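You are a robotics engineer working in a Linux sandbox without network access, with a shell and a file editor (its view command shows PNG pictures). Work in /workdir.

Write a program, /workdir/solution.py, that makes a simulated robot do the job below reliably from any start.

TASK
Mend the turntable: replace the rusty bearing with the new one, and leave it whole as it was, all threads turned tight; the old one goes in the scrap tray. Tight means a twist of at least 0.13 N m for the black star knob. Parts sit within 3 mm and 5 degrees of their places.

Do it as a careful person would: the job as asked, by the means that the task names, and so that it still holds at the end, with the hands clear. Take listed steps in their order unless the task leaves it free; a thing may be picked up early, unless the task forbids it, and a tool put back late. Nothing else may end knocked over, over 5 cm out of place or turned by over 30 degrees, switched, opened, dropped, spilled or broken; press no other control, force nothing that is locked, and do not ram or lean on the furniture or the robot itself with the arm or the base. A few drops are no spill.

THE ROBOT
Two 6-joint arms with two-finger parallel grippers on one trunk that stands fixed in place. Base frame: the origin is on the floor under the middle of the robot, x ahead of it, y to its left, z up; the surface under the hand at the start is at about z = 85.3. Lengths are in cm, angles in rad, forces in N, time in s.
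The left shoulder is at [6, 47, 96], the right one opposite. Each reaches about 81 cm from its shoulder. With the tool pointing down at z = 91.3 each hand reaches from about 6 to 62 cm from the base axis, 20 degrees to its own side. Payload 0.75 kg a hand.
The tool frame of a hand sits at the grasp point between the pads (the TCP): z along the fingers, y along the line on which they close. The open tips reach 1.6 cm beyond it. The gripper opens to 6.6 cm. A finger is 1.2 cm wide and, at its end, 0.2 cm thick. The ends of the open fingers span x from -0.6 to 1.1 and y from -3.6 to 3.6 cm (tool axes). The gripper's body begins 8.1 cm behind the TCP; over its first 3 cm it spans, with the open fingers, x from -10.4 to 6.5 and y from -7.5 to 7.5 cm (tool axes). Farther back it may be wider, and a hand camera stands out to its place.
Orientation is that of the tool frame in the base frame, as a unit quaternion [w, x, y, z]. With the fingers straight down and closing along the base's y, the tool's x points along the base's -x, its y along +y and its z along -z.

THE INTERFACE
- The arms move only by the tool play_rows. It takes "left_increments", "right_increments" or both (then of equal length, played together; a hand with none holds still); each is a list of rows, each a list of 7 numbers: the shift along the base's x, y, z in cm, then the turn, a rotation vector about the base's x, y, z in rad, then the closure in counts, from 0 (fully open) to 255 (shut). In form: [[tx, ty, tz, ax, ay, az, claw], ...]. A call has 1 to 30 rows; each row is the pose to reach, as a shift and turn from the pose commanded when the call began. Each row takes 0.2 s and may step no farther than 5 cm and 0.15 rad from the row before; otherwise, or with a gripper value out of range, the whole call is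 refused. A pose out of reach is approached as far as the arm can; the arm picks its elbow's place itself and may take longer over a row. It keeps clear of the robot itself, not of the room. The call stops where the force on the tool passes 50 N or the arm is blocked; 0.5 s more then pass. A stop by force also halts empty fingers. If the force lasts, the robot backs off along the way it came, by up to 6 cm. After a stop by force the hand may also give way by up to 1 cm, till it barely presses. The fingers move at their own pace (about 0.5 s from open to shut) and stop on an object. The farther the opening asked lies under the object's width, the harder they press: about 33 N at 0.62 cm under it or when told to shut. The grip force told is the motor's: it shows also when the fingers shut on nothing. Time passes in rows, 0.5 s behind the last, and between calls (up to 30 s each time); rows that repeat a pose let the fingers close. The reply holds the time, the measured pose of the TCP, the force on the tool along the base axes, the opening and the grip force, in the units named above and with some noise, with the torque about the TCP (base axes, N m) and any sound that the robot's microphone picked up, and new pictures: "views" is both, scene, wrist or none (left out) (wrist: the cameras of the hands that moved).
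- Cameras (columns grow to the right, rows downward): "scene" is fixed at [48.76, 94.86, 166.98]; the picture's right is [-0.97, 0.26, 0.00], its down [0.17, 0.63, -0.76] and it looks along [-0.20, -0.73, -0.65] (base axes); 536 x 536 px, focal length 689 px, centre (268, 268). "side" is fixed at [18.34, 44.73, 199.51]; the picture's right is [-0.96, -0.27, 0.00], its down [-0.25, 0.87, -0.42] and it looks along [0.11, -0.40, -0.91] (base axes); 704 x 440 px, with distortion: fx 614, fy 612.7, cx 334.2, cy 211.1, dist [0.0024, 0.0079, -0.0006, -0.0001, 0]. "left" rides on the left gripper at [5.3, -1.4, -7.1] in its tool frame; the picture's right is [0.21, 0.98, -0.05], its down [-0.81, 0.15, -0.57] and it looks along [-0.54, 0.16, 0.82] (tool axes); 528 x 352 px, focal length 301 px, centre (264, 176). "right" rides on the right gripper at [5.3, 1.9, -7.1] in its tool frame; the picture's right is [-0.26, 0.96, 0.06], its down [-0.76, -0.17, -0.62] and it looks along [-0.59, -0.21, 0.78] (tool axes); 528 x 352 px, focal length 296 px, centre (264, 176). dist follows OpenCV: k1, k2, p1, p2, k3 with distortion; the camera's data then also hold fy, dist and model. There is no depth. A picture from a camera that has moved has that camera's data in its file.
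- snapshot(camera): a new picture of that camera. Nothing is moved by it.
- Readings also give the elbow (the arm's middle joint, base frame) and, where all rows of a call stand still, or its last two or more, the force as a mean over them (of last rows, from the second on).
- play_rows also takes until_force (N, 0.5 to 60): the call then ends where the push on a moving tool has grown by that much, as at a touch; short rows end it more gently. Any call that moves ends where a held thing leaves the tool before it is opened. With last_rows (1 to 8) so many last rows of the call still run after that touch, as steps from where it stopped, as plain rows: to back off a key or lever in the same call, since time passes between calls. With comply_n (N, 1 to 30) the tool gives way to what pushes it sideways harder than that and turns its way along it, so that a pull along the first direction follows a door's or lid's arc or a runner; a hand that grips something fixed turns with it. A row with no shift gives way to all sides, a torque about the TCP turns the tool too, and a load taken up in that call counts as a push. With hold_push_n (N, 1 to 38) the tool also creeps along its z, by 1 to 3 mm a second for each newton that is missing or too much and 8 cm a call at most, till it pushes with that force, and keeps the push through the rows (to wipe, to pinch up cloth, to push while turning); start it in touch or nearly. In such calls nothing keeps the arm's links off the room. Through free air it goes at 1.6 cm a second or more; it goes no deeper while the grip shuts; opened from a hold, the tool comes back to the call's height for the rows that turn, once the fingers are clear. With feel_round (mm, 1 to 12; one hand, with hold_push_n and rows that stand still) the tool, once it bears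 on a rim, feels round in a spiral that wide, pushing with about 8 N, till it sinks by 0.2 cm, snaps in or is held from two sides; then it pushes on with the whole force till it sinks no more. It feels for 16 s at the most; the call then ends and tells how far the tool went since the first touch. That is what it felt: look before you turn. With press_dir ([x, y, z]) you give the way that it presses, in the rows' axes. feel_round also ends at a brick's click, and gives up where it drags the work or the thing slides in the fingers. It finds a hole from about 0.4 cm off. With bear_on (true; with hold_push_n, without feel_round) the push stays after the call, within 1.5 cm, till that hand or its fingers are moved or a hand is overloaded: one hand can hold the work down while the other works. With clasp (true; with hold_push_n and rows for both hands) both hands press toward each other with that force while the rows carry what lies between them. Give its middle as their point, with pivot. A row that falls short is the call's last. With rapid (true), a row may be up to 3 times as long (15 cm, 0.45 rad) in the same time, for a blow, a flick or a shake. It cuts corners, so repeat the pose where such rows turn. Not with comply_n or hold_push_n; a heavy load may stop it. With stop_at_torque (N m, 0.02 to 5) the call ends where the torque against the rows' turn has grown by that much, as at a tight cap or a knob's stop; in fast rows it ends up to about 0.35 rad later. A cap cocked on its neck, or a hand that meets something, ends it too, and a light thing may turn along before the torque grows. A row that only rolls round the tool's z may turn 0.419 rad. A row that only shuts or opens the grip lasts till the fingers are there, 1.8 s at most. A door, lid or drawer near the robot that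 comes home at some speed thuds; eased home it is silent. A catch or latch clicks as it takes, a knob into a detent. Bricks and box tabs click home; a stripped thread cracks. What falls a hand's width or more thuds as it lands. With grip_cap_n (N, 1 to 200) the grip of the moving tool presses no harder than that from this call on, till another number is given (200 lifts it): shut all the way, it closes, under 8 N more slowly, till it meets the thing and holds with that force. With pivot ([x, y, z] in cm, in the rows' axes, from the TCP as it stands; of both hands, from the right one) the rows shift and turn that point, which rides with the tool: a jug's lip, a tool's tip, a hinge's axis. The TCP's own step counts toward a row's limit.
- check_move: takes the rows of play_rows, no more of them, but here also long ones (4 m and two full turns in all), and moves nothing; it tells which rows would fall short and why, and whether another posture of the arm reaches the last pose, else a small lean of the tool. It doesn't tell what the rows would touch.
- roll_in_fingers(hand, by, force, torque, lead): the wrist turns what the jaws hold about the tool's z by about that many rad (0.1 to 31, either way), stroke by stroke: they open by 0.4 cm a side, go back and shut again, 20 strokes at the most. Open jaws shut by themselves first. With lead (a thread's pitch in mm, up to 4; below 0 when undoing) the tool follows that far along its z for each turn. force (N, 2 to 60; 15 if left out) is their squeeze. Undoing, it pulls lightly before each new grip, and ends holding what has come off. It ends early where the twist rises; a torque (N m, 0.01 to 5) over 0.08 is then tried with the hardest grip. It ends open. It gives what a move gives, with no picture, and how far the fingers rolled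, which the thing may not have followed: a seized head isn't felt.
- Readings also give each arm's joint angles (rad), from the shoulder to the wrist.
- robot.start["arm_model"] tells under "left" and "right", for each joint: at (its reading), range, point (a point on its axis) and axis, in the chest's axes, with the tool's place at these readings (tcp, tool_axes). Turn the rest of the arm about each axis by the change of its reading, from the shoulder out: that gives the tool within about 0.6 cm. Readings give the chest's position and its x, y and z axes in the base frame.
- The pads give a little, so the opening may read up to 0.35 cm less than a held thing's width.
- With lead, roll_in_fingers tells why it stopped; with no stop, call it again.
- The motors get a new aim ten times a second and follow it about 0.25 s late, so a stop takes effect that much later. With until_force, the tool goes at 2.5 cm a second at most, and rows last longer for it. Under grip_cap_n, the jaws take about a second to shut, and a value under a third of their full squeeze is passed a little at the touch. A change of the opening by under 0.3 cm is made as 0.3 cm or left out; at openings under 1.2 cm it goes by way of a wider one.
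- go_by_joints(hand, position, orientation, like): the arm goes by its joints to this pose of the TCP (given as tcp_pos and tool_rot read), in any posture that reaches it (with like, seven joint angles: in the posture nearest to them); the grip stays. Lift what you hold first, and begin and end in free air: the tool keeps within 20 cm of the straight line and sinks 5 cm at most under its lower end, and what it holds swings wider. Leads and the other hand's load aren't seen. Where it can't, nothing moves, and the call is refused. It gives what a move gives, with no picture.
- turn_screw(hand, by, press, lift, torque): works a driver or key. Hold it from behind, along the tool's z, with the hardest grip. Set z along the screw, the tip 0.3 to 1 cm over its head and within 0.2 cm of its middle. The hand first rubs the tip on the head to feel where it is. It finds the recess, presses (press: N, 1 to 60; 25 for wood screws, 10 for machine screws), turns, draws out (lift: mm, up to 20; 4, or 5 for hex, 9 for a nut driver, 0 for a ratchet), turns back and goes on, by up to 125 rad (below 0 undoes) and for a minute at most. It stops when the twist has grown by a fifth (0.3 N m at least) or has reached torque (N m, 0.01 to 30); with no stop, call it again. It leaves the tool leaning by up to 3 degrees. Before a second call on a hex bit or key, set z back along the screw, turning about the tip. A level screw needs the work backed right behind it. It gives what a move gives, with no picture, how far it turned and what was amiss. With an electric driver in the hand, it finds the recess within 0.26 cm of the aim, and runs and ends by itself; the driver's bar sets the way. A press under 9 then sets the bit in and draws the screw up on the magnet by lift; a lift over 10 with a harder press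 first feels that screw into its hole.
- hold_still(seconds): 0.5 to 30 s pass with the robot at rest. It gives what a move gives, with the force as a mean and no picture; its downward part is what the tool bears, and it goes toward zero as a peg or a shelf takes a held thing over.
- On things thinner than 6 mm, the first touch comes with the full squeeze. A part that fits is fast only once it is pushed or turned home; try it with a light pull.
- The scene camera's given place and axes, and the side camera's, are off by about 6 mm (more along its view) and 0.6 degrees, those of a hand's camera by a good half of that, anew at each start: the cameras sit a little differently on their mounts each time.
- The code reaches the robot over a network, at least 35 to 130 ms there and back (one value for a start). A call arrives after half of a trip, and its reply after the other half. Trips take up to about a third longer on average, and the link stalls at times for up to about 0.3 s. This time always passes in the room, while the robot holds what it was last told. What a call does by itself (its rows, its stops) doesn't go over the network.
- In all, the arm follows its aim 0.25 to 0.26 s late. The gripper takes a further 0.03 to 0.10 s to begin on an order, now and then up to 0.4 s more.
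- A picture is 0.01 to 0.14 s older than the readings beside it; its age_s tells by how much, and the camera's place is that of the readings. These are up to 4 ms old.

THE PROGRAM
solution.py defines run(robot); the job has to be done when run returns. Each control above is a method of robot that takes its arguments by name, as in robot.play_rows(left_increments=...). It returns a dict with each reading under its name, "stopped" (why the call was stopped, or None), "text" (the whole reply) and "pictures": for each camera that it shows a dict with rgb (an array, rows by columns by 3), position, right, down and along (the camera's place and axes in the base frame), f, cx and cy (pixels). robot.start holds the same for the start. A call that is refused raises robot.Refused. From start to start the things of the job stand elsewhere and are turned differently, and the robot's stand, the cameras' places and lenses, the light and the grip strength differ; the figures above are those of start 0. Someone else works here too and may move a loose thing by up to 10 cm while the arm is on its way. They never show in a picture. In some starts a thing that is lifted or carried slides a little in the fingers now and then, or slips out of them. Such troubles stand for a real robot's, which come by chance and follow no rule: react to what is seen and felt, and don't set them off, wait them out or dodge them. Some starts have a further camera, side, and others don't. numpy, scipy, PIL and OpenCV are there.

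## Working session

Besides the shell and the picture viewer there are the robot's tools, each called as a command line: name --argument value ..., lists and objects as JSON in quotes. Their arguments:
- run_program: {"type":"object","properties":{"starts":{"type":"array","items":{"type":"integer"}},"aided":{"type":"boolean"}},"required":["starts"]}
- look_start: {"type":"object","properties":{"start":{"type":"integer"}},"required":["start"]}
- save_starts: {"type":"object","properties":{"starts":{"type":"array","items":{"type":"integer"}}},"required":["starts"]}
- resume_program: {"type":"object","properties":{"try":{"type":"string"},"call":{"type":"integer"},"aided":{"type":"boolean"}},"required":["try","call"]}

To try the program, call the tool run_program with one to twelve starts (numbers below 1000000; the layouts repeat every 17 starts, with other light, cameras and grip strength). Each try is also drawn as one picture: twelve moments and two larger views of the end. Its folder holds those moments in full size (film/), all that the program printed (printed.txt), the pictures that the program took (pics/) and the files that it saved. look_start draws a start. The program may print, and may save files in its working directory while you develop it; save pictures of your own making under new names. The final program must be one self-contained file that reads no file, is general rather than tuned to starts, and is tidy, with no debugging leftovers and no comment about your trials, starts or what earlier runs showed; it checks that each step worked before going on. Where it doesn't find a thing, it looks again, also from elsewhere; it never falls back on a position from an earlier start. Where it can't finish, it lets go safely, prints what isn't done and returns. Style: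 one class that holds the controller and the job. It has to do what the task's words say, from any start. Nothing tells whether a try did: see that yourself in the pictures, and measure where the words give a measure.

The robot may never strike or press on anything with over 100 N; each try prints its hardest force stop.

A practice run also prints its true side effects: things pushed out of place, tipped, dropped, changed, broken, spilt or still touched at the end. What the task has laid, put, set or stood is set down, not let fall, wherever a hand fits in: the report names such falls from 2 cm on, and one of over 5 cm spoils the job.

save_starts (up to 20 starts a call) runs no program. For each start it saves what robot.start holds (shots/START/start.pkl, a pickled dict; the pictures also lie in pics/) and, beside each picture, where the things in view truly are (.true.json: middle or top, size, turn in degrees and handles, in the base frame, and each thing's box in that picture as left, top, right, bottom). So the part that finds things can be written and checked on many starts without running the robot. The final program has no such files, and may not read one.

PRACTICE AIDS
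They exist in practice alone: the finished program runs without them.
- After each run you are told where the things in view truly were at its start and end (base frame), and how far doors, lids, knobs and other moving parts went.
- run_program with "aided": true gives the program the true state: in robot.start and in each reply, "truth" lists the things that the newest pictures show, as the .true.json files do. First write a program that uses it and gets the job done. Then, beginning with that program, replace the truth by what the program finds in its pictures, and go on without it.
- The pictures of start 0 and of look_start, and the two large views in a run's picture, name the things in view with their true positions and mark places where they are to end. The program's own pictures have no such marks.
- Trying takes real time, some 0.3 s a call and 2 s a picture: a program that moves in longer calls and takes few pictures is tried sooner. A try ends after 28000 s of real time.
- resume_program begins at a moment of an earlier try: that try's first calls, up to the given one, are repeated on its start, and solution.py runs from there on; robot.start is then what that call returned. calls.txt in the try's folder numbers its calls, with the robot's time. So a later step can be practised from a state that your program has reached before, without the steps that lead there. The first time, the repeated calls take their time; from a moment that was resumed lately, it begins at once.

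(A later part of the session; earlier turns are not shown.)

View /workdir/v/a.png

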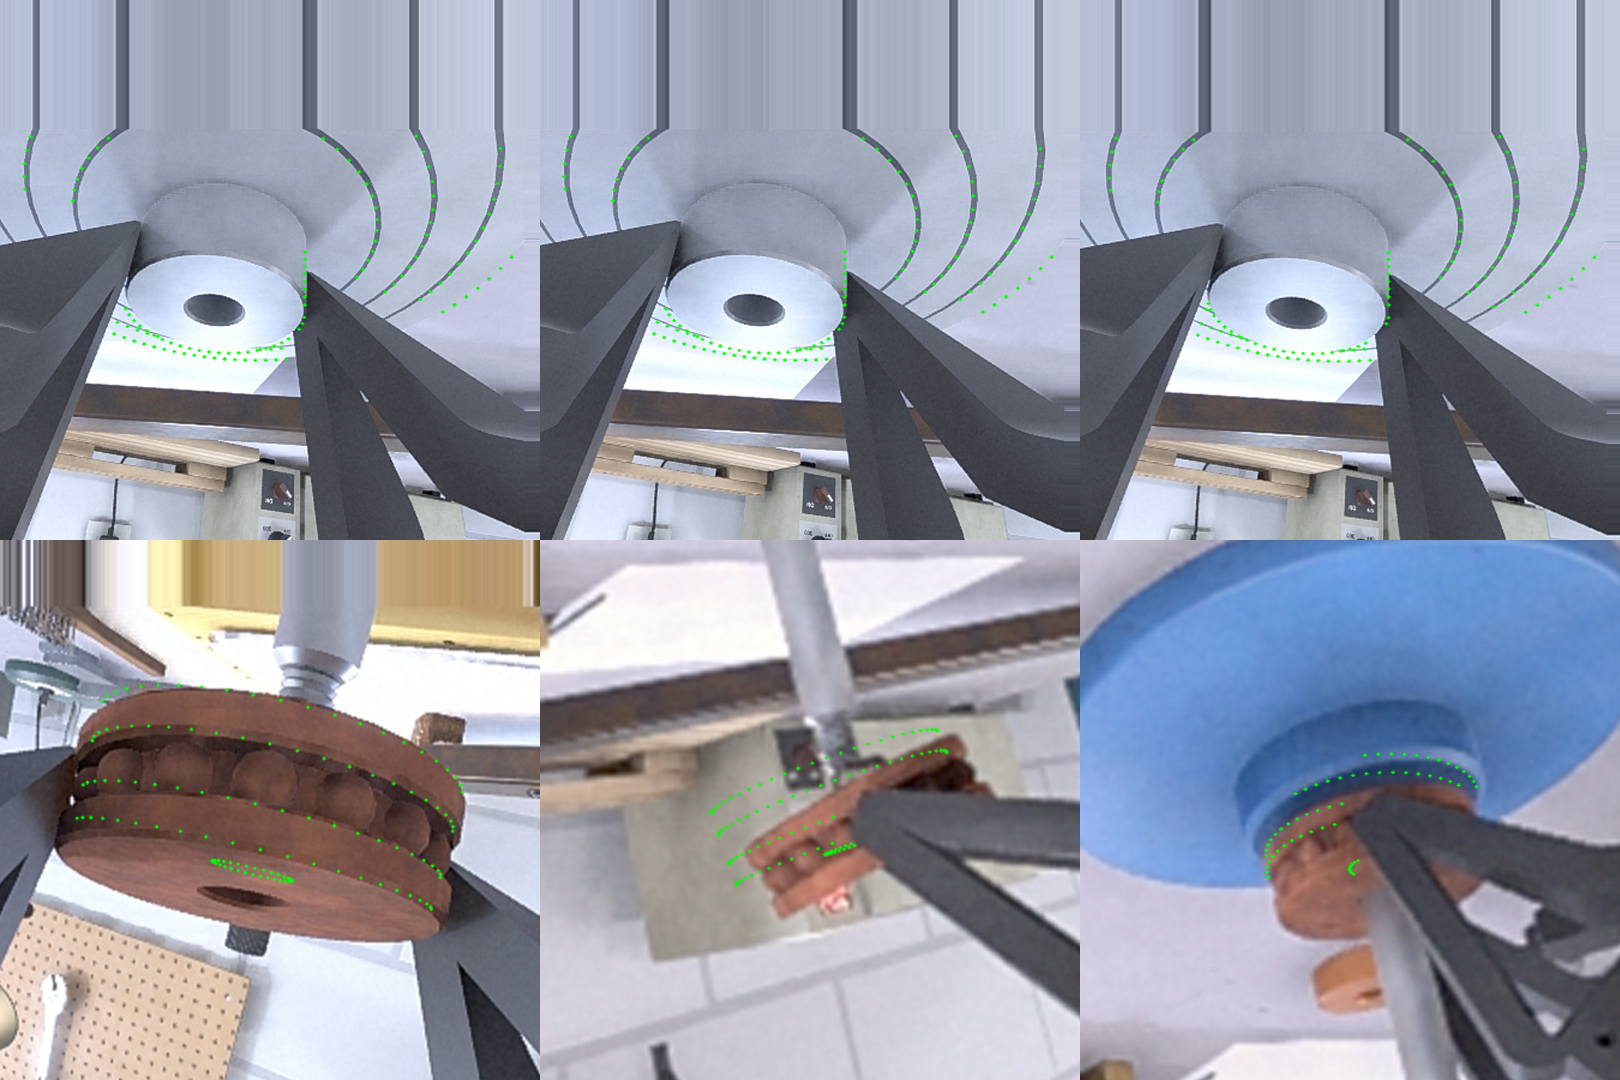

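```bash
cd /workdir && wc -l src/* && cat src/a_head.py src/b_shapes.py src/c_geom.py
```

```text
   51 src/a_head.py
   51 src/b_shapes.py
  335 src/c_geom.py
  264 src/e_class.py
  135 src/g_move.py
  105 src/h_search.py
   98 src/i_watch.py
  126 src/k_hold.py
   98 src/m_knob.py
  148 src/p_job.py
    3 src/z_run.py
 1414 total
"""Mend the turntable: swap its rusty bearing for the new one and put it together again.

The left hand takes the parts off the spindle and puts them back while the right hand's
camera watches from the side. One Kalman filter holds the places of all parts together with
the errors of the arms and cameras; it is fed with the edges that the pictures show.
Lengths are in cm, angles in rad.
"""
from types import SimpleNamespace as Record

import cv2
import numpy as np
from numpy.linalg import inv, norm
from scipy.spatial import ConvexHull
from scipy.spatial.transform import Rotation

HANDS = ("left", "right")
JOINTS = [0, 1, 3, 4, 5, 6]            # the readings that belong to moving joints
UP = np.array([0.0, 0.0, 1.0])
BENCH_HEIGHT = 85.3                    # rough; measured in the pictures
OPEN_WIDTH = 6.6
TIP = np.array([0.32, 0.0, 1.55])      # between the fingers' ends, in the tool frame
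WRIST = np.array([0.0, 0.0, -20.0])
REACH = 57.5                           # of the wrist from the shoulder, for good control
HIGH_WAY, LOW_WAY = 17.5, 6.5          # the finger ends' height over the turntable, and elsewhere

# A finger in the tool frame, y counted from its pad: its outline as the hand camera sees it,
# and its cross sections (z, half width, inner y, outer y).
FINGER_EDGES = [((1.42, 1.56, -1.53), (0.80, 0.215, 1.55), 20),
                ((0.72, -0.014, 1.55), (-0.08, -0.014, 1.55), 12),
                ((-0.16, -0.014, 1.55), (-1.635, 0.395, -2.53), 20)]
FINGER_SECTIONS = [(1.55, 0.48, 0.0, 0.22), (-3.5, 2.3, 0.5, 2.6), (-8.1, 2.9, 0.9, 3.6)]

# A joint rests off its aim by sag and friction, in rad per cm of the load's lever.
SAG = np.array([0, 0.34, 0.26, 0, 0.2, 0]) * 1e-3
FRICTION = np.array([0, 0.22, 0.19, 0, 0, 0]) * 1e-3
IDLE_FRICTION = np.array([2.2, 0, 0, 3.0, 2.0, 3.0]) * 1e-3
STIFFNESS = np.array([43, 205, 400, 10, 55, 10]) * 100.0       # N cm per rad
MOST_CORRECTION = 1.6                  # a hand farther off its aim is touching something

MOST_PULL, MOST_PUSH = 11.0, 25.0      # N along the spindle; a harder pull would lift the base
WRING = 0.35                           # the turn to either side that frees a tight part
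STROKE = np.pi / 3                     # the turn to either side that works the knob
MOST_STROKES = 36
KNOB_OPENING = 5.6
TIGHT = 0.4                            # N m as read: 0.13 and a margin for the joints' friction

# How far a part may have shifted and turned unseen, by what bears it.
IN_HAND = (0.1, 0.03, 0.1, 0.01, 0.04, 0.01)
SHIFTS = {"bench": (0.3, 0.3, 0.01, 0, 0, 0.05), "base": (0.01, 0.01, 0.07, 0, 0, 0.05),
          "left": IN_HAND, "right": IN_HAND}

# The parts are bodies of revolution with one common scale, which is measured; z counts from
# a part's foot. solids: (z0, z1, r0, r1); sides: the solids whose flanks show as edges;
# rims: (r, z, kind); seat: the foot's height on the turntable; grip: where the fingers end;
# lean: how far the gripper has to lean to keep its body off the spindle's end.
EDGE, TOP, FOOT, LINE = range(4)       # TOP and FOOT rims count only as part of the outline
BEARING = dict(solids=[(0, 1.6, 2.6, 2.6)], sides=[], seat=3.0, width=5.2,
               weight=1.4, lean=0.62,
               rims=[(2.59, 0.02, FOOT), (2.58, 1.57, EDGE), (0.6, 1.6, EDGE),
                     (2.59, 0.48, EDGE), (2.59, 1.12, EDGE)])
SHAPES = {
    "base": Record(
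        solids=[(0, 0.97, 7.5, 7.5), (0.97, 1.54, 7.4, 2.98), (1.54, 2.97, 2.98, 2.98),
                (3.0, 12.15, 0.595, 0.595), (12.15, 13.4, 0.37, 0.37)], sides=[0, 2, 3],
        colour="blue",
        rims=[(7.5, -0.04, FOOT), (7.49, 0.97, TOP), (2.98, 1.54, EDGE), (0.37, 13.4, TOP)]),
    "rusty bearing": Record(**BEARING, grip=0.45, colour="warm"),
    "new bearing": Record(**BEARING, grip=0.7, colour="grey"),
    "copper ring": Record(
        solids=[(0, 1.4, 2.19, 2.19)], sides=[0], seat=4.6, grip=0.45, width=4.4,
        weight=2.0, lean=0.5, colour="warm", rims=[(2.19, 0.02, FOOT), (2.18, 1.38, TOP), (0.6, 1.38, EDGE)]),
    "disc": Record(
        solids=[(0, 0.78, 6.495, 6.495), (0.78, 2.6, 1.985, 1.985)], sides=[0, 1],
        seat=6.0, grip=1.35, width=4.0, weight=3.6, lean=0.42, colour="grey",
        rims=[(6.495, 0, EDGE), (6.44, 0.78, TOP), (1.985, 2.6, TOP), (0.6, 2.58, EDGE),
              (3.5, 0.78, LINE), (4.5, 0.78, LINE), (5.5, 0.78, LINE)]),
    "cone": Record(
        solids=[(0.03, 0.96, 2.28, 2.28), (0.96, 2.2, 2.28, 1.36)], sides=[0, 1],
        seat=8.6, grip=0.38, width=4.6, weight=2.1, lean=0.42, colour="grey",
        rims=[(2.28, 0.03, FOOT), (2.28, 0.96, EDGE), (1.36, 2.2, TOP), (0.6, 2.18, EDGE)]),
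    "collar": Record(
        solids=[(0.03, 1.37, 1.285, 1.285)], sides=[0], seat=10.8, grip=0.45, width=2.6,
        weight=0.5, lean=0.42, colour="warm", rims=[(1.285, 0.03, FOOT), (1.285, 1.37, TOP), (0.6, 1.37, EDGE)]),
    "knob": Record(
        solids=[(0, 1.33, 0.97, 0.97), (1.33, 2.59, 1.4, 1.4)], sides=[0],
        seat=12.35, grip=1.45, width=3.52, weight=0.2, lean=0.2, colour="dark", rims=[(0.97, 0, FOOT)]),
}
STAR = Record(z=(1.33, 2.59), radius=1.67, wave=0.275, lobes=6)    # the knob's head
STACK = ["rusty bearing", "copper ring", "disc", "cone", "collar", "knob"]
SPINDLE_END = 13.4
THREAD_START = 13.1                    # where the knob's foot rests before it is turned
PITCH = 0.125
TRAY = Record(half=np.array([6.2, 4.8]), height=2.7, floor=0.35)

CELL = 0.25                            # the side of a cell in the bench's maps
GRID = np.stack(np.mgrid[15:75:CELL, -50:75:CELL, :1], -1)[:, :, 0]


class Trouble(Exception):
    """A step has not worked out."""


# ---------------------------------------------------------------- geometry

def turn(vector):
    """The rotation matrix of a rotation vector."""
    return cv2.Rodrigues(np.array(vector, float))[0]


def turn_vector(matrix):
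    return Rotation.from_matrix(matrix).as_rotvec()


def pose(place=(0, 0, 0), rotation=np.eye(3)):
    result = np.eye(4)
    result[:3, :3], result[:3, 3] = rotation, place
    return result


def carry(frame, points):
    """Points given in a frame, in the coordinates of its parent."""
    return np.asarray(points, float) @ frame[:3, :3].T + frame[:3, 3]


def shifted(frame, shift):
    return pose(frame[:3, 3] + shift, frame[:3, :3])


def swung(frame, point, vector):
    """The frame turned about a point by a rotation vector."""
    return pose(point, turn(vector)) @ pose(-point) @ frame


def difference(target, origin):
    """The shift and the rotation vector that lead from one pose to another."""
    return np.r_[target[:3, 3] - origin[:3, 3], turn_vector(target[:3, :3] @ origin[:3, :3].T)]


def unit(vectors):
    return vectors / (norm(vectors, axis=-1, keepdims=True) + 1e-12)


def heading(vector):
    return np.arctan2(vector[1], vector[0])


def level(angle):
    """Level unit vectors with the given headings."""
    return np.stack([np.cos(angle), np.sin(angle), np.zeros_like(angle)], -1)


def wrapped(angle, period=2 * np.pi):
    return (angle + period / 2) % period - period / 2


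def tilt(frame):
    return np.arccos(np.clip(frame[2, 2], -1, 1))


def tool_pose(tip, bearing, lean):
    """The tool with its finger ends at tip, pointing down and leaning toward a bearing."""
    rotation = turn(UP * bearing) @ turn([0, np.pi - lean, 0])
    return pose(tip - rotation @ TIP, rotation)


def between(origin, target, share):
    """A tool pose on the way along which the finger ends go straight."""
    tip = (1 - share) * carry(origin, TIP) + share * carry(target, TIP)
    rotation = turn(share * difference(target, origin)[3:]) @ origin[:3, :3]
    return pose(tip - rotation @ TIP, rotation)


def forward(arm, angles):
    """The tool's pose at these joint angles, and each joint's twist (as columns)."""
    link, axes, points = np.eye(4), [], []
    for axis, point, angle in zip(arm.axes, arm.points, angles - arm.home):
        axes.append(link[:3, :3] @ axis)
        points.append(carry(link, point))
        rotation = turn(axis * angle)
        link = link @ pose(point - rotation @ point, rotation)
    return link @ arm.tool, np.hstack([np.cross(points, axes), axes]).T


def jacobian(tool, twists):
    return np.vstack([twists[:3] + np.cross(twists[3:].T, tool[:3, 3]).T, twists[3:]])


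def inverse(arm, target, angles):
    """The joint angles near the given ones that bring the tool to the target."""
    weights = np.array([1, 1, 1, 20, 20, 20.0])
    for _ in range(40):
        tool, twists = forward(arm, angles)
        miss = difference(target, tool) * weights
        if norm(miss) < 1e-3:
            break
        slope = jacobian(tool, twists) * weights[:, None]
        step = np.linalg.solve(slope.T @ slope + 0.05 * np.eye(6), slope.T @ miss)
        angles = angles + step * min(1, 0.3 / np.abs(step).max())
    return angles


def joint_lag(arm, angles):
    """How far each joint's aim has to lead it: against gravity, and against friction."""
    lever = jacobian(*forward(arm, angles))[2]
    return (SAG + arm.load / STIFFNESS) * lever, FRICTION * np.abs(lever) + IDLE_FRICTION


def within_row_limits(arm, aims):
    """The joint aims, with more put in wherever one row can't make the step."""
    result = []
    for before, after in zip([arm.aim] + aims, aims):
        way = difference(forward(arm, after)[0], forward(arm, before)[0])
        count = int(max(norm(way[:3]) / 4.0, norm(way[3:]) / 0.135)) + 1
        result += list(np.linspace(before, after, count + 1)[1:])
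    return result


def box_corners(xs, ys, zs):
    return np.array([[x, y, z] for x in xs for y in ys for z in zs], float)


def hand_hulls(width):
    """Convex pieces of a hand in its tool frame; the two fingers come first."""
    finger = np.vstack([box_corners((TIP[0] - half, TIP[0] + half), (inner, outer), [z])
                        for z, half, inner, outer in FINGER_SECTIONS]) + [0, width / 2, 0]
    return [finger, finger * [1, -1, 1], box_corners((-4, 4.5), (-7.5, 7.5), (-8, -13)),
            box_corners((-11, 6.5), (-3, 3), (-8, -14)), box_corners((-4, 4), (-4, 4), (-12, -24))]


def star_radius(angle):
    return STAR.radius + STAR.wave * np.cos(STAR.lobes * angle)


def shape_edges(name, eye):
    """Points, tangents and is-a-line flags on a part's edges as seen from eye (its frame)."""
    shape, points, tangents, lines = SHAPES[name], [], [], []

    def add(point, tangent, keep, line=False):
        points.append(point[keep])
        tangents.append(tangent[keep])
        lines.append(np.full(keep.sum(), line))

    def add_rim(rim, kind):
        tangent = unit(np.roll(rim, -1, 0) - np.roll(rim, 1, 0))
        flank_seen = (np.cross(tangent, UP) * (eye - rim)).sum(1) > 0
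        face_seen = (eye[2] > rim[0, 2]) == (kind == TOP)
        add(rim, tangent, (flank_seen != face_seen) | (kind in (EDGE, LINE)), kind == LINE)
        return flank_seen

    for radius, z, kind in shape.rims:
        angles = np.linspace(0, 2 * np.pi, int(24 + 12 * radius), endpoint=False)
        add_rim(radius * level(angles) + z * UP, kind)
    if name == "knob":
        angles = np.linspace(0, 2 * np.pi, 96, endpoint=False)
        star = star_radius(angles)[:, None] * level(angles)
        add_rim(star + STAR.z[0] * UP, FOOT)
        seen = add_rim(star + STAR.z[1] * UP, TOP)
        grazed = (seen != np.roll(seen, 1)) & (star_radius(angles) > STAR.radius)
        for z in np.linspace(*STAR.z, 8)[1:-1]:
            add((star + np.roll(star, 1, 0)) / 2 + z * UP, np.tile(UP, (len(star), 1)), grazed)
    for z0, z1, r0, r1 in (shape.solids[index] for index in shape.sides):
        slope = (r1 - r0) / (z1 - z0)
        grazing = (r0 + slope * (eye[2] - z0)) / (norm(eye[:2]) + 1e-9)
        rise = np.linspace(0.2, z1 - z0 - 0.2, int(3 + 3 * (z1 - z0)))[:, None]
        for side in (-1, 1) if abs(grazing) < 1 else ():
            outward = level(heading(eye) + side * np.arccos(grazing))
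            along = np.tile(slope * outward + UP, (len(rise), 1))
            add(r0 * outward + z0 * UP + rise * along, along, np.ones(len(rise), bool))
    return np.vstack(points), np.vstack(tangents), np.concatenate(lines)


def behind_shape(name, points, eye, skin=0.03):
    """Which points a part, shrunk by skin, hides from eye (all in the part's frame)."""
    rays = eye - points
    rise = np.where(np.abs(rays[:, 2]) < 1e-6, 1e-6, rays[:, 2])
    hidden = np.zeros(len(points), bool)

    def stretch(z0, z1):
        ends = (np.array([[z0 + skin / 3], [z1 - skin / 3]]) - points[:, 2]) / rise
        return np.maximum(ends.min(0), 0), np.minimum(ends.max(0), 1)

    flat_ray, flat_point = rays[:, :2], points[:, :2]
    for z0, z1, r0, r1 in SHAPES[name].solids:
        near, far = stretch(z0, z1)
        slope = (r1 - r0) / (z1 - z0)
        radius, growth = r0 - skin + slope * (points[:, 2] - z0), slope * rise
        a = (flat_ray ** 2).sum(1) - growth ** 2
        b = (flat_ray * flat_point).sum(1) - radius * growth
        c = (flat_point ** 2).sum(1) - radius ** 2
        middle = np.clip(-b / np.where(np.abs(a) < 1e-9, 1e-9, a), near, far)
        least = np.min([(a * t + 2 * b) * t + c for t in (near, middle, far)], 0)
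        hidden |= (far > near) & (least < 0)
    if name == "knob":
        near, far = stretch(*STAR.z)
        length = norm(flat_ray, axis=1) + 1e-9
        middle = -(flat_ray * flat_point).sum(1) / length ** 2
        near, far = np.maximum(near, middle - 2 / length), np.minimum(far, middle + 2 / length)
        for share in np.linspace(0, 1, 12):
            spot = flat_point + (near + share * (far - near))[:, None] * flat_ray
            hidden |= (far > near) & (norm(spot, axis=1) < star_radius(heading(spot.T)) - skin)
    return hidden


def behind_hull(corners, points, eye, margin):
    """Which points the convex hull of the corners, grown by a margin, hides from eye."""
    planes = ConvexHull(corners).equations
    height = points @ planes[:, :3].T + planes[:, 3] - margin
    climb = (eye - points) @ planes[:, :3].T + 1e-12
    crossing = -height / climb
    enters = np.where(climb < 0, crossing, 0).max(1)
    leaves = np.where(climb > 0, crossing, 1).min(1)
    return np.maximum(enters, 0) < np.minimum(leaves, 1)


# ---------------------------------------------------------------- pictures

def camera_pose(picture):
    axes = np.array([picture["right"], picture["down"], picture["along"]], float).T
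    return pose(picture["position"], Rotation.from_matrix(axes).as_matrix())


def make_view(camera, picture):
    """A picture with its lens data and a copy in which dark tones are spread out."""
    rgb = np.asarray(picture["rgb"], np.uint8)
    tones = cv2.GaussianBlur(16 * np.sqrt(rgb.astype(np.float32) + 8), (0, 0), 0.7)
    return Record(camera=camera, rgb=rgb, tones=tones, pose=camera_pose(picture), grain={},
                  clear=None,
                  focal=np.array([picture["f"], picture.get("fy", picture["f"])]),
                  centre=np.array([picture["cx"], picture["cy"]]) - 0.5,
                  distortion=picture.get("dist"))


def project(view, points):
    local = (points - view.pose[:3, 3]) @ view.pose[:3, :3]
    flat = local[..., :2] / np.maximum(local[..., 2:], 0.01)
    if view.distortion is not None:
        k1, k2, p1, p2, k3 = view.distortion
        x, y = np.moveaxis(np.clip(flat, -1, 1), -1, 0)
        square = x * x + y * y
        radial = square * (k1 + square * (k2 + square * k3))
        flat = flat + np.stack([x * radial + 2 * p1 * x * y + p2 * (square + 2 * x * x),
                                y * radial + 2 * p2 * x * y + p1 * (square + 2 * y * y)], -1)
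    return flat * view.focal + view.centre


def in_picture(view, pixels, border=4):
    rows, columns = view.rgb.shape[:2]
    return ((pixels >= border) & (pixels < [columns - border, rows - border])).all(-1)


def sample(image, pixels):
    """The image's values at a 2-D array of pixel positions; zero outside."""
    return cv2.remap(image, np.clip(pixels, -9, 9999).astype(np.float32), None, cv2.INTER_LINEAR)


def colour_mask(view, colour):
    """The pixels of a colour, judged against the picture's own cast."""
    logs = np.log(cv2.GaussianBlur(view.rgb.astype(np.float32) + 8, (0, 0), 1.0))
    tints = logs - logs[..., 1:2]
    red, _, blue = np.moveaxis(tints - np.clip(np.median(tints, (0, 1)), -0.2, 0.2), -1, 0)
    masks = {"blue": blue - red > 0.4, "warm": red - blue > 0.35, "red": red > 0.45,
             "grey": np.abs(red - blue) < 0.3,
             "dark": logs[..., 1] < np.percentile(logs[..., 1], 75) - 0.55}
    return masks[colour].astype(np.float32)


def on_bench(view, image, height):
    """A map of what an image shows at the bench's cells, taken at a height."""
    return sample(image, project(view, GRID + height * UP))


def room_in(mask):
    """Each cell's distance from the nearest cell outside the mask."""
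    return cv2.distanceTransform(np.pad(mask, 1).astype(np.uint8), cv2.DIST_L2, 5)[1:-1, 1:-1] * CELL


def outside_tray(tray, points):
    """How far points lie outside the tray's walls, seen from above; below zero inside."""
    return (np.abs(carry(inv(tray), points)[..., :2]) - TRAY.half).max(-1)


def edge_match(view, pixels, normals, blur):
    """How well the picture's edges run like the model's, for rows of trial positions (-1..1)."""
    if blur not in view.grain:
        smooth = cv2.GaussianBlur(view.tones, (0, 0), min(blur, 1.2))
        dx, dy = cv2.Sobel(smooth, -1, 1, 0) / 8, cv2.Sobel(smooth, -1, 0, 1) / 8
        xx, xy, yy = (dx * dx).sum(2), (dx * dy).sum(2), (dy * dy).sum(2)
        grain = np.dstack([xx - yy, 2 * xy]) / (xx + yy + 25)[..., None]
        view.grain[blur] = cv2.GaussianBlur(grain, (0, 0), blur)
    doubled = np.c_[normals[:, 0] ** 2 - normals[:, 1] ** 2, 2 * normals[:, 0] * normals[:, 1]]
    return np.einsum("tpk,pk->tp", sample(view.grain[blur], pixels), doubled.astype(np.float32))


def find_edges(view, outline, reach):
    """Offsets and strengths of the three best edges along each outline point's normal."""
    steps = np.arange(-reach - 2, reach + 2.01, 0.5)
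    rays = outline.pixels[:, None] + steps[:, None] * outline.normals[:, None]
    sideways = (outline.normals[:, ::-1] * [-1, 1])[:, None]
    tones = sum(sample(view.tones, rays + side * sideways) for side in (-1.2, 0, 1.2)) / 3
    change = tones[:, 4:-2] - tones[:, 2:-4]
    shade = change.mean(2)
    strength = np.sqrt(shade ** 2 + 1.5 * ((change - shade[..., None]) ** 2).sum(2))
    light = tones.mean(2)
    before, middle, after = light[:, :-6], light[:, 3:-3], light[:, 6:]
    strength = np.where(outline.lines[:, None], (before + after) / 2 - middle, strength)
    valid = (np.minimum(before, after) > middle) | ~outline.lines[:, None]
    valid &= in_picture(view, rays[:, 3:-3])
    low, peak, high = strength[:, :-2], strength[:, 1:-1], strength[:, 2:]
    offsets = steps[4:-4] + 0.25 * (high - low) / np.maximum(2 * peak - low - high, 1e-6)
    peak = peak * ((peak >= low) & (peak > high) & valid[:, 1:-1])
    best = np.argsort(-peak, 1)[:, :3]
    peak, offsets = np.take_along_axis(peak, best, 1), np.take_along_axis(offsets, best, 1)
    peak = peak * ((peak > 2) & (peak > 0.35 * peak[:, :1]))
    return np.where(peak > 0, offsets, 99), peak


def align_roughly(view, outline, spread, random):
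    """The likely state, in units of its uncertainty, that lays the outline on the picture.

    spread holds each point's pixel motion per unit; the search is an annealed random one.
    """
    some = np.linspace(0, len(spread) - 1, min(len(spread), 200)).astype(int)
    motion = spread[some].reshape(2 * len(some), -1)
    _, sizes, modes = np.linalg.svd(motion / np.sqrt(len(some)), full_matrices=False)
    modes, sizes = modes[sizes > 0.7], sizes[sizes > 0.7]
    if not len(sizes) or sizes[0] < 1.5:
        return np.zeros(spread.shape[2])
    trials = random.normal(0, 1.5, (int(np.clip(600 * sizes[0], 2000, 15000)), len(sizes)))
    for blur, keep in ((3.0, 200), (3.0, 100), (1.5, 50), (1.5, 20), (1.0, 1)):
        pixels = outline.pixels[some] + (trials @ (modes @ motion.T)).reshape(len(trials), -1, 2)
        score = edge_match(view, pixels, outline.normals[some], blur).mean(1)
        best = trials[np.argsort(0.002 * (trials ** 2).sum(1) - score)[:keep]]
        trials = np.repeat(best, 4000 // keep, 0)
        trials += random.normal(size=trials.shape) * np.minimum(0.7, 0.7 * blur / sizes)
    return best[0] @ modes
```

```bash
cd /workdir && cat src/e_class.py src/g_move.py
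```

```text
class TurntableRepair:
    """The controller for both arms, what it knows of the bench, and the job."""

    def __init__(self, robot):
        self.robot = robot
        self.random = np.random.default_rng(0)
        self.state, self.covariance = np.ones(1), np.full((1, 1), 0.06 ** 2)
        self.frames, self.arms = {}, {}
        self.known = list(STACK)        # the parts whose places are known
        self.tray = None
        self.free = np.zeros(GRID.shape[:2], bool)      # cells that were seen to be bare bench
        self.taken = self.free.copy()                   # cells that a touch has shown not to be
        self.add_frame("bench", None, pose(UP * BENCH_HEIGHT), [0, 0, 1.0, 0, 0, 0])
        for hand in HANDS:
            self.add_arm(hand, robot.start)
        self.read(robot.start)
        for arm in self.arms.values():
            arm.aim = arm.angles + joint_lag(arm, arm.angles)[0]
        for camera, picture in robot.start["pictures"].items():
            if camera in HANDS:
                mount = inv(self.where(camera)) @ camera_pose(picture)
                self.add_frame(camera + " camera", camera, mount, [0.32] * 3 + [0.005] * 3)
            else:
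                self.add_frame(camera + " camera", None, camera_pose(picture),
                               [0.7] * 3 + [0.01] * 3)
        self.fixed_cameras = [name for name in robot.start["pictures"] if name not in HANDS]
        for name in SHAPES:
            self.add_frame(name, "bench", pose(), [0] * 6)
        for name in STACK:
            self.put_frame(name, "base", pose(SHAPES[name].seat * UP), [0.01, 0.01, 0, 0, 0, 0])
        self.doubt("knob", [0.02, 0.02, 0.2, 0, 0, 0.1])

    def add_arm(self, hand, start):
        model = start["arm_model"][hand]
        axes = Rotation.from_matrix(np.transpose(start["chest axes"])).as_matrix()
        chest = pose(start["chest position"], axes)
        tool_axes = Rotation.from_matrix(np.transpose(model["tool_axes"])).as_matrix()
        self.arms[hand] = Record(
            home=np.array(model["at"])[JOINTS], limits=np.array(model["range"])[JOINTS],
            points=carry(chest, model["point"])[JOINTS],
            axes=unit(np.array(model["axis"])[JOINTS] @ axes.T),
            tool=chest @ pose(model["tcp"], tool_axes), claw=0, load=0.0, corrected=0, busy=True,
            errors=self.add_unknowns([0.02, 0.012, 0.012, 0.045, 0.025, 0.035]))
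        self.add_frame(hand + " root", None, pose(), [0.3, 0.3, 0.15, 0, 0, 0])
        self.add_frame(hand, hand + " root", pose(), [0] * 6)

    # ------------------------------------------------------------ the filter

    @property
    def scale(self):
        return self.state[0]

    def add_unknowns(self, deviations):
        slots = np.arange(len(deviations)) + len(self.state)
        self.state = np.pad(self.state, (0, len(slots)))
        self.covariance = np.pad(self.covariance, (0, len(slots)))
        self.covariance[slots, slots] = np.square(deviations)
        return slots

    def add_frame(self, name, parent, local, deviations):
        self.frames[name] = Record(parent=parent, local=local, slots=self.add_unknowns(deviations))

    def put_frame(self, name, parent, local, deviations):
        """Give a frame a new parent and pose, and forget what was measured of it."""
        frame = self.frames[name]
        frame.parent, frame.local = parent, local
        self.state[frame.slots] = 0
        self.covariance[frame.slots] = self.covariance[:, frame.slots] = 0
        self.doubt(name, deviations)

    def hand_frame_to(self, name, parent, deviations):
        """Let a frame ride on another one from now on, from where it is."""
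        local = inv(self.where(parent)) @ self.where(name)
        if parent == "base":
            local[:3, 3] /= self.scale
        self.put_frame(name, parent, local, deviations)

    def doubt(self, name, deviations):
        slots = self.frames[name].slots
        self.covariance[slots, slots] += np.square(deviations)

    def locate(self, name):
        """A frame's pose in the base frame, and its twist per unit of each unknown."""
        frame = self.frames[name]
        parent, twists = (self.locate(frame.parent) if frame.parent
                          else (pose(), np.zeros((6, len(self.state)))))
        if name in HANDS:
            arm = self.arms[name]
            tool, twists[:, arm.errors] = forward(arm, arm.angles + self.state[arm.errors])
            parent = parent @ tool
        axes, change = parent[:3, :3], self.state[frame.slots]
        offset = frame.local[:3, 3]
        if frame.parent == "base":
            twists[:3, 0] += axes @ offset
            offset = offset * self.scale
        result = parent @ pose(offset + change[:3], turn(change[3:]) @ frame.local[:3, :3])
        twists[:3, frame.slots[:3]] = axes
        twists[:, frame.slots[3:]] = np.vstack([np.cross(result[:3, 3], axes.T).T, axes])
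        return result, twists

    def where(self, name):
        return self.locate(name)[0]

    def place(self, name):
        return self.where(name)[:3, 3]

    def tip(self, hand):
        return carry(self.where(hand), TIP)

    def on_axis(self, z):
        """The point of the spindle's axis at a height of the drawing."""
        return carry(self.body("base"), z * UP)

    def height_of(self, name):
        """The height of a part's foot in the turntable's drawing."""
        return carry(inv(self.body("base")), self.place(name))[2]

    def off_axis(self, point):
        return norm((point - self.place("base"))[..., :2], axis=-1)

    def arm_gap(self, hand, points):
        """How far from the spindle, seen from above, an arm passes that reaches to the points."""
        shoulder = self.arms[hand].points[1]
        ways = (points - shoulder) * [1, 1, 0]
        shares = np.clip(ways @ (self.place("base") - shoulder) / (ways ** 2).sum(-1), 0, 1)
        return self.off_axis(shoulder + ways * shares[..., None])

    def radius_of(self, name):
        return self.scale * max(solid[2] for solid in SHAPES[name].solids)

    def bearer(self, name):
        """What bears a part: the bench, the base or a hand."""
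        return self.frames[name].parent

    def riding_on(self, parent):
        return [name for name in self.known if self.bearer(name) == parent]

    def on_spindle(self, name):
        return self.off_axis(self.place(name)) < 1.5 and self.height_of(name) < THREAD_START

    # ------------------------------------------------------------ seeing

    def robot_hulls(self, camera):
        """The convex pieces of the robot that may stand in a camera's way."""
        hulls = []
        for hand, arm in self.arms.items():
            tool, pieces = self.where(hand), hand_hulls(arm.width)
            hulls += [carry(tool, piece) for piece in (pieces[:2] if hand == camera else pieces)]
            if hand != camera:
                block = box_corners(*[(-3.5, 3.5)] * 3)
                hulls += [np.vstack([block + arm.elbow, block + end])
                          for end in (arm.points[1], carry(tool, WRIST))]
        return hulls

    def body(self, name):
        """The map from a part's drawing to the base frame."""
        return self.where(name) @ np.diag([self.scale] * 3 + [1])

    def behind_parts(self, view, points, names, owners=""):
        """Which points the parts hide; a point may lie a little inside parts other than its own."""
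        eye, hidden = view.pose[:3, 3], np.zeros(len(points), bool)
        for name in names:
            inward = inv(self.body(name))
            starts = points + 0.4 * unit(eye - points) * np.reshape(owners != name, (-1, 1))
            hidden |= behind_shape(name, carry(inward, starts), carry(inward, eye))
        return hidden

    def edges_of(self, view, name):
        """Edge points, tangents and line flags of a part or of a hand's fingers."""
        if name in HANDS:
            frame, points, tangents = self.where(name), [], []
            for mirror in ([1, 1, 1], [1, -1, 1]):
                for start, end, count in FINGER_EDGES:
                    line = np.linspace(start, end, count + 2) + [0, self.arms[name].width / 2, 0]
                    points.append((line * mirror)[1:-1])
                    tangents.append(np.diff(line * mirror, axis=0)[1:])
            points, tangents = np.vstack(points), np.vstack(tangents)
            lines = np.zeros(len(points), bool)
        else:
            frame = self.body(name)
            points, tangents, lines = shape_edges(name, carry(inv(frame), view.pose[:3, 3]))
        return carry(frame, points), tangents @ frame[:3, :3].T, lines

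    def outline(self, view, names, alone=False):
        """The edges of the named things that a view should show; alone: as if nothing hid them."""
        edges = [self.edges_of(view, name) for name in names]
        owners = np.repeat(np.arange(len(names)), [len(lines) for _, _, lines in edges])
        points, tangents, lines = (np.concatenate(column) for column in zip(*edges))
        pixels = project(view, points)
        seen = in_picture(view, pixels) | alone
        if names[0] not in HANDS:
            seen &= ~self.behind_parts(view, points, names if alone else self.known,
                                       np.array(names)[owners])
            for hull in [] if alone else self.robot_hulls(view.camera):
                seen &= ~behind_hull(hull, points, view.pose[:3, 3], 0.15)
        along = unit(project(view, points + 0.01 * tangents) - pixels)
        return Record(points=points[seen], pixels=pixels[seen], lines=lines[seen],
                      normals=along[seen, ::-1] * [-1, 1], owners=owners[seen])

    def pixel_motion(self, view, names, outline):
        """How each outline point moves in the picture per unit of each unknown."""
        points = outline.points
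        slope = np.stack([project(view, points + step) - outline.pixels
                          for step in 1e-3 * np.eye(3)], -1) / 1e-3
        per_twist = np.concatenate([slope, np.cross(points[:, None], slope)], -1)
        camera_twists = self.locate(view.camera + " camera")[1]
        motion = np.zeros((len(points), 2, len(self.state)))
        for index, name in enumerate(names):
            own = outline.owners == index
            frame, twists = self.locate(name)
            motion[own] = per_twist[own] @ (twists - camera_twists)
            if name not in HANDS:
                growth = (points[own] - frame[:3, 3]) / self.scale
                motion[own, :, 0] += (slope[own] * growth[:, None]).sum(-1)
        return motion

    def fit(self, view, names, least=0.45):
        """Update the filter with the named things' edges if enough of them are found.

        Returns the share of edges found: 0 if too few were, None if the things are out of view.
        """
        values, vectors = np.linalg.eigh(self.covariance)
        root = (vectors * np.sqrt(np.abs(values)))[:, values > 1e-12]
        prior, change, share = self.state, np.zeros(root.shape[1]), None
        for reach in (None, 5, 3, 2, 2):
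            view.pose = self.where(view.camera + " camera")
            outline = self.outline(view, names)
            if len(outline.points) < 12:
                share = None
                break
            spread = self.pixel_motion(view, names, outline) @ root
            if reach is None:
                change = align_roughly(view, outline, spread, self.random)
            else:
                slope = (spread * outline.normals[..., None]).sum(1)
                offsets, strengths = find_edges(view, outline, reach)
                offsets = offsets + (slope @ change)[:, None]
                for softness in reach / np.array([1.5, 2, 2.5, 3]):
                    misses = offsets - (slope @ change)[:, None]
                    nearest = np.arange(len(misses)), np.abs(misses).argmin(1)
                    weights = 0.5 * np.minimum(strengths[nearest] / 12, 1)
                    weights /= (1 + (misses[nearest] / softness) ** 2) ** 2
                    information = np.eye(len(change)) + slope.T @ (slope * weights[:, None])
                    change = np.linalg.solve(information, slope.T @ (weights * offsets[nearest]))
                distance = norm(outline.points - view.pose[:3, 3], axis=1)
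                close = np.abs(misses[nearest]) < 0.7 + 0.02 * view.focal[0] / distance
                share = np.mean(close & (strengths[nearest] > 3))
            self.state = prior + root @ change
        if share is not None and share >= least:
            self.covariance = root @ np.linalg.solve(information, root.T)
        else:
            self.state, share = prior, share and 0
        view.pose = self.where(view.camera + " camera")
        return share

    def look(self, camera):
        """A new picture, with the camera where the filter has it."""
        view = make_view(camera, self.robot.snapshot(camera=camera)["pictures"][camera])
        if camera in HANDS:
            arm, mount = self.arms[camera], self.frames[camera + " camera"].local
            arm.angles = inverse(arm, view.pose @ inv(mount), arm.angles)
        view.pose = self.where(camera + " camera")
        return view

    # ------------------------------------------------------------ moving

    def read(self, reply):
        for hand, arm in self.arms.items():
            rotation = Rotation.from_quat(np.roll(reply[hand + "_tool_rot"], -1)).as_matrix()
            angles = np.array(reply[hand + "_joint angles"], float)[JOINTS]
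            by_joints = forward(arm, angles)[0][:3, :3]
            rotation = turn(turn_vector(by_joints @ rotation.T) / 2) @ rotation
            arm.angles = inverse(arm, pose(reply[hand + "_tcp_pos"], rotation), angles)
            arm.width, arm.elbow = reply[hand + "_width"], np.array(reply[hand + "_elbow"])
            arm.twist = np.dot(reply[hand + "_moment"], rotation[:, 2]) / rotation[2, 2]

    def play(self, hand, aims, **options):
        """Send the joints through these aims, a row each. Returns why it stopped, if it did."""
        arm = self.arms[hand]
        aims = within_row_limits(arm, aims)
        for first in range(0, len(aims), 30):
            batch, before = aims[first:first + 30], arm.angles
            origin = forward(arm, arm.aim)[0]
            rows = [difference(forward(arm, aim)[0], origin).tolist() + [arm.claw] for aim in batch]
            try:
                reply = self.robot.play_rows(**{hand + "_increments": rows}, **options)
            except self.robot.Refused as refusal:
                raise Trouble("a move was refused: %s" % refusal) from refusal
            self.read(reply)
            arm.aim = batch[-1]
            drift = 0.0001 + 0.001 * min(norm(arm.angles - before), 1)
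            self.covariance[arm.errors, arm.errors] += (drift * np.array([.4, .4, .4, 1, 1, 1])) ** 2
            self.put_frame(hand, hand + " root", pose(), [0.03] * 3 + [0.0015] * 3)
            if reply["stopped"]:
                arm.aim, arm.corrected = arm.angles + joint_lag(arm, arm.angles)[0], 0
                return reply["stopped"]
        return None

    def joints_for(self, hand, target, near):
        """The joint readings at which the tool truly has the target pose."""
        arm = self.arms[hand]
        errors = self.state[arm.errors]
        return inverse(arm, inv(self.where(hand + " root")) @ target, near + errors) - errors

    def move(self, hand, *targets, step=2.5, swing=0.09, touching=False, **options):
        """Go through the poses in straight lines, leading each joint by its sag and friction.

        In free air, what the joints are then still off by corrects the estimate of their aim.
        """
        arm = self.arms[hand]
        origin, angles, aims = self.where(hand), arm.angles, []
        sag, friction = joint_lag(arm, angles)
        lead = np.clip((arm.aim - angles - sag) / friction, -1, 1)
        for target in targets:
            way, corner = difference(target, origin), angles
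            count = int(max(norm(way[:3]) / step, norm(way[3:]) / swing)) + 1
            for share in np.arange(1, count + 1) / count:
                previous = angles
                angles = self.joints_for(hand, between(origin, target, share), angles)
                sag, friction = joint_lag(arm, angles)
                lead = np.clip(lead + (angles - previous) / 0.001, -1, 1)
                aims.append(angles + sag + friction * lead)
            origin = target
        stopped = self.play(hand, aims + aims[-1:], **options)
        for name in self.riding_on(hand):
            if "left the tool" in (stopped or "") or arm.width < 0.6 * SHAPES[name].width:
                self.known.remove(name)
                raise Trouble("the %s has slipped out of the fingers" % name)
        if stopped and not touching:
            raise Trouble(stopped)
        if not touching:
            stuck = np.clip(arm.aim - arm.angles - sag, -friction, friction)
            sliding = np.abs(angles - corner) > 0.005
            aim = arm.angles + sag + np.where(sliding, friction * lead, stuck)
            correction = (forward(arm, aim)[0] - forward(arm, arm.aim)[0])[:3, 3]
            if norm(arm.corrected + correction) < MOST_CORRECTION:
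                arm.aim, arm.corrected = aim, arm.corrected + correction
        return stopped

    def settle(self, hand, target, tolerance):
        """Come down along the same short run-up until the finger ends stop near enough."""
        run_up = 0.8 * UP + 0.3 * level(self.bearing_from(hand, target[:3, 3]) + np.pi / 2)
        for attempt in range(6):
            self.move(hand, shifted(target, run_up), target, step=0.6)
            miss = carry(target, TIP) - self.tip(hand)
            if miss[2] < -0.6:
                raise Trouble("something is in the way of the fingers")
            if norm(miss * [1, 1, 0.5]) < tolerance * (1 + attempt / 4):
                break

    def travel(self, hand, target):
        """Go up, across and down to a pose: high near the turntable and low away from it."""
        origin, shoulder, stations = self.where(hand), self.arms[hand].points[1], []
        for share in np.linspace(0, 1, int(norm(difference(target, origin)[:2]) / 5.5) + 2):
            station = between(origin, target, share)
            tip = carry(station, TIP)
            height = np.interp(self.arm_gap(hand, tip), [12, 20], [HIGH_WAY, LOW_WAY])
            stations.append(shifted(station, UP * max((self.on_axis(height) - tip)[2], 0)))
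        self.move(hand, *stations, target, step=3.0, swing=0.12)

    def hover(self, hand, point, back, height, lean, aside=0.0):
        """Bring a hand to where its camera looks at a point from some way back and above."""
        bearing = self.bearing_from(hand, point) + aside
        back = min(back, norm((point - self.arms[hand].points[1])[:2]) - 22)
        self.travel(hand, tool_pose(point - back * level(bearing) + height * UP, bearing, lean))

    def rest(self, hand):
        """Take a hand out of the other one's way."""
        shoulder = self.arms[hand].points[1]
        bearing = -0.3 * np.sign(shoulder[1])
        tip = shoulder * [1, 1, 0] + 34 * level(bearing) + self.place("bench") + 22 * UP
        self.travel(hand, tool_pose(tip, bearing, 0.25))

    def set_fingers(self, hand, width):
        arm = self.arms[hand]
        arm.claw = int(np.clip(255 * (1 - width / OPEN_WIDTH), 0, 255))
        if width:
            sag, friction = joint_lag(arm, arm.angles)
            self.play(hand, [arm.angles + sag + np.clip(arm.aim - arm.angles - sag, -friction, friction)])
        else:
            self.play(hand, [arm.aim])

    def bearing_from(self, hand, point):
        return heading(point - self.arms[hand].points[1])

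    def bearing_of(self, hand):
        """The bearing toward which a hand leans."""
        return wrapped(heading(self.where(hand)[:3, 1]) - np.pi / 2)

    def stretch(self, hand, target):
        return norm(carry(target, WRIST) - self.arms[hand].points[1])

    def lean_for(self, hand, tip, bearing, least):
        """The least lean with which the finger ends reach a point."""
        for lean in np.arange(least, 0.95, 0.02):
            if self.stretch(hand, tool_pose(tip, bearing, lean)) < REACH:
                return lean
        raise Trouble("a place is out of the %s hand's reach" % hand)
```

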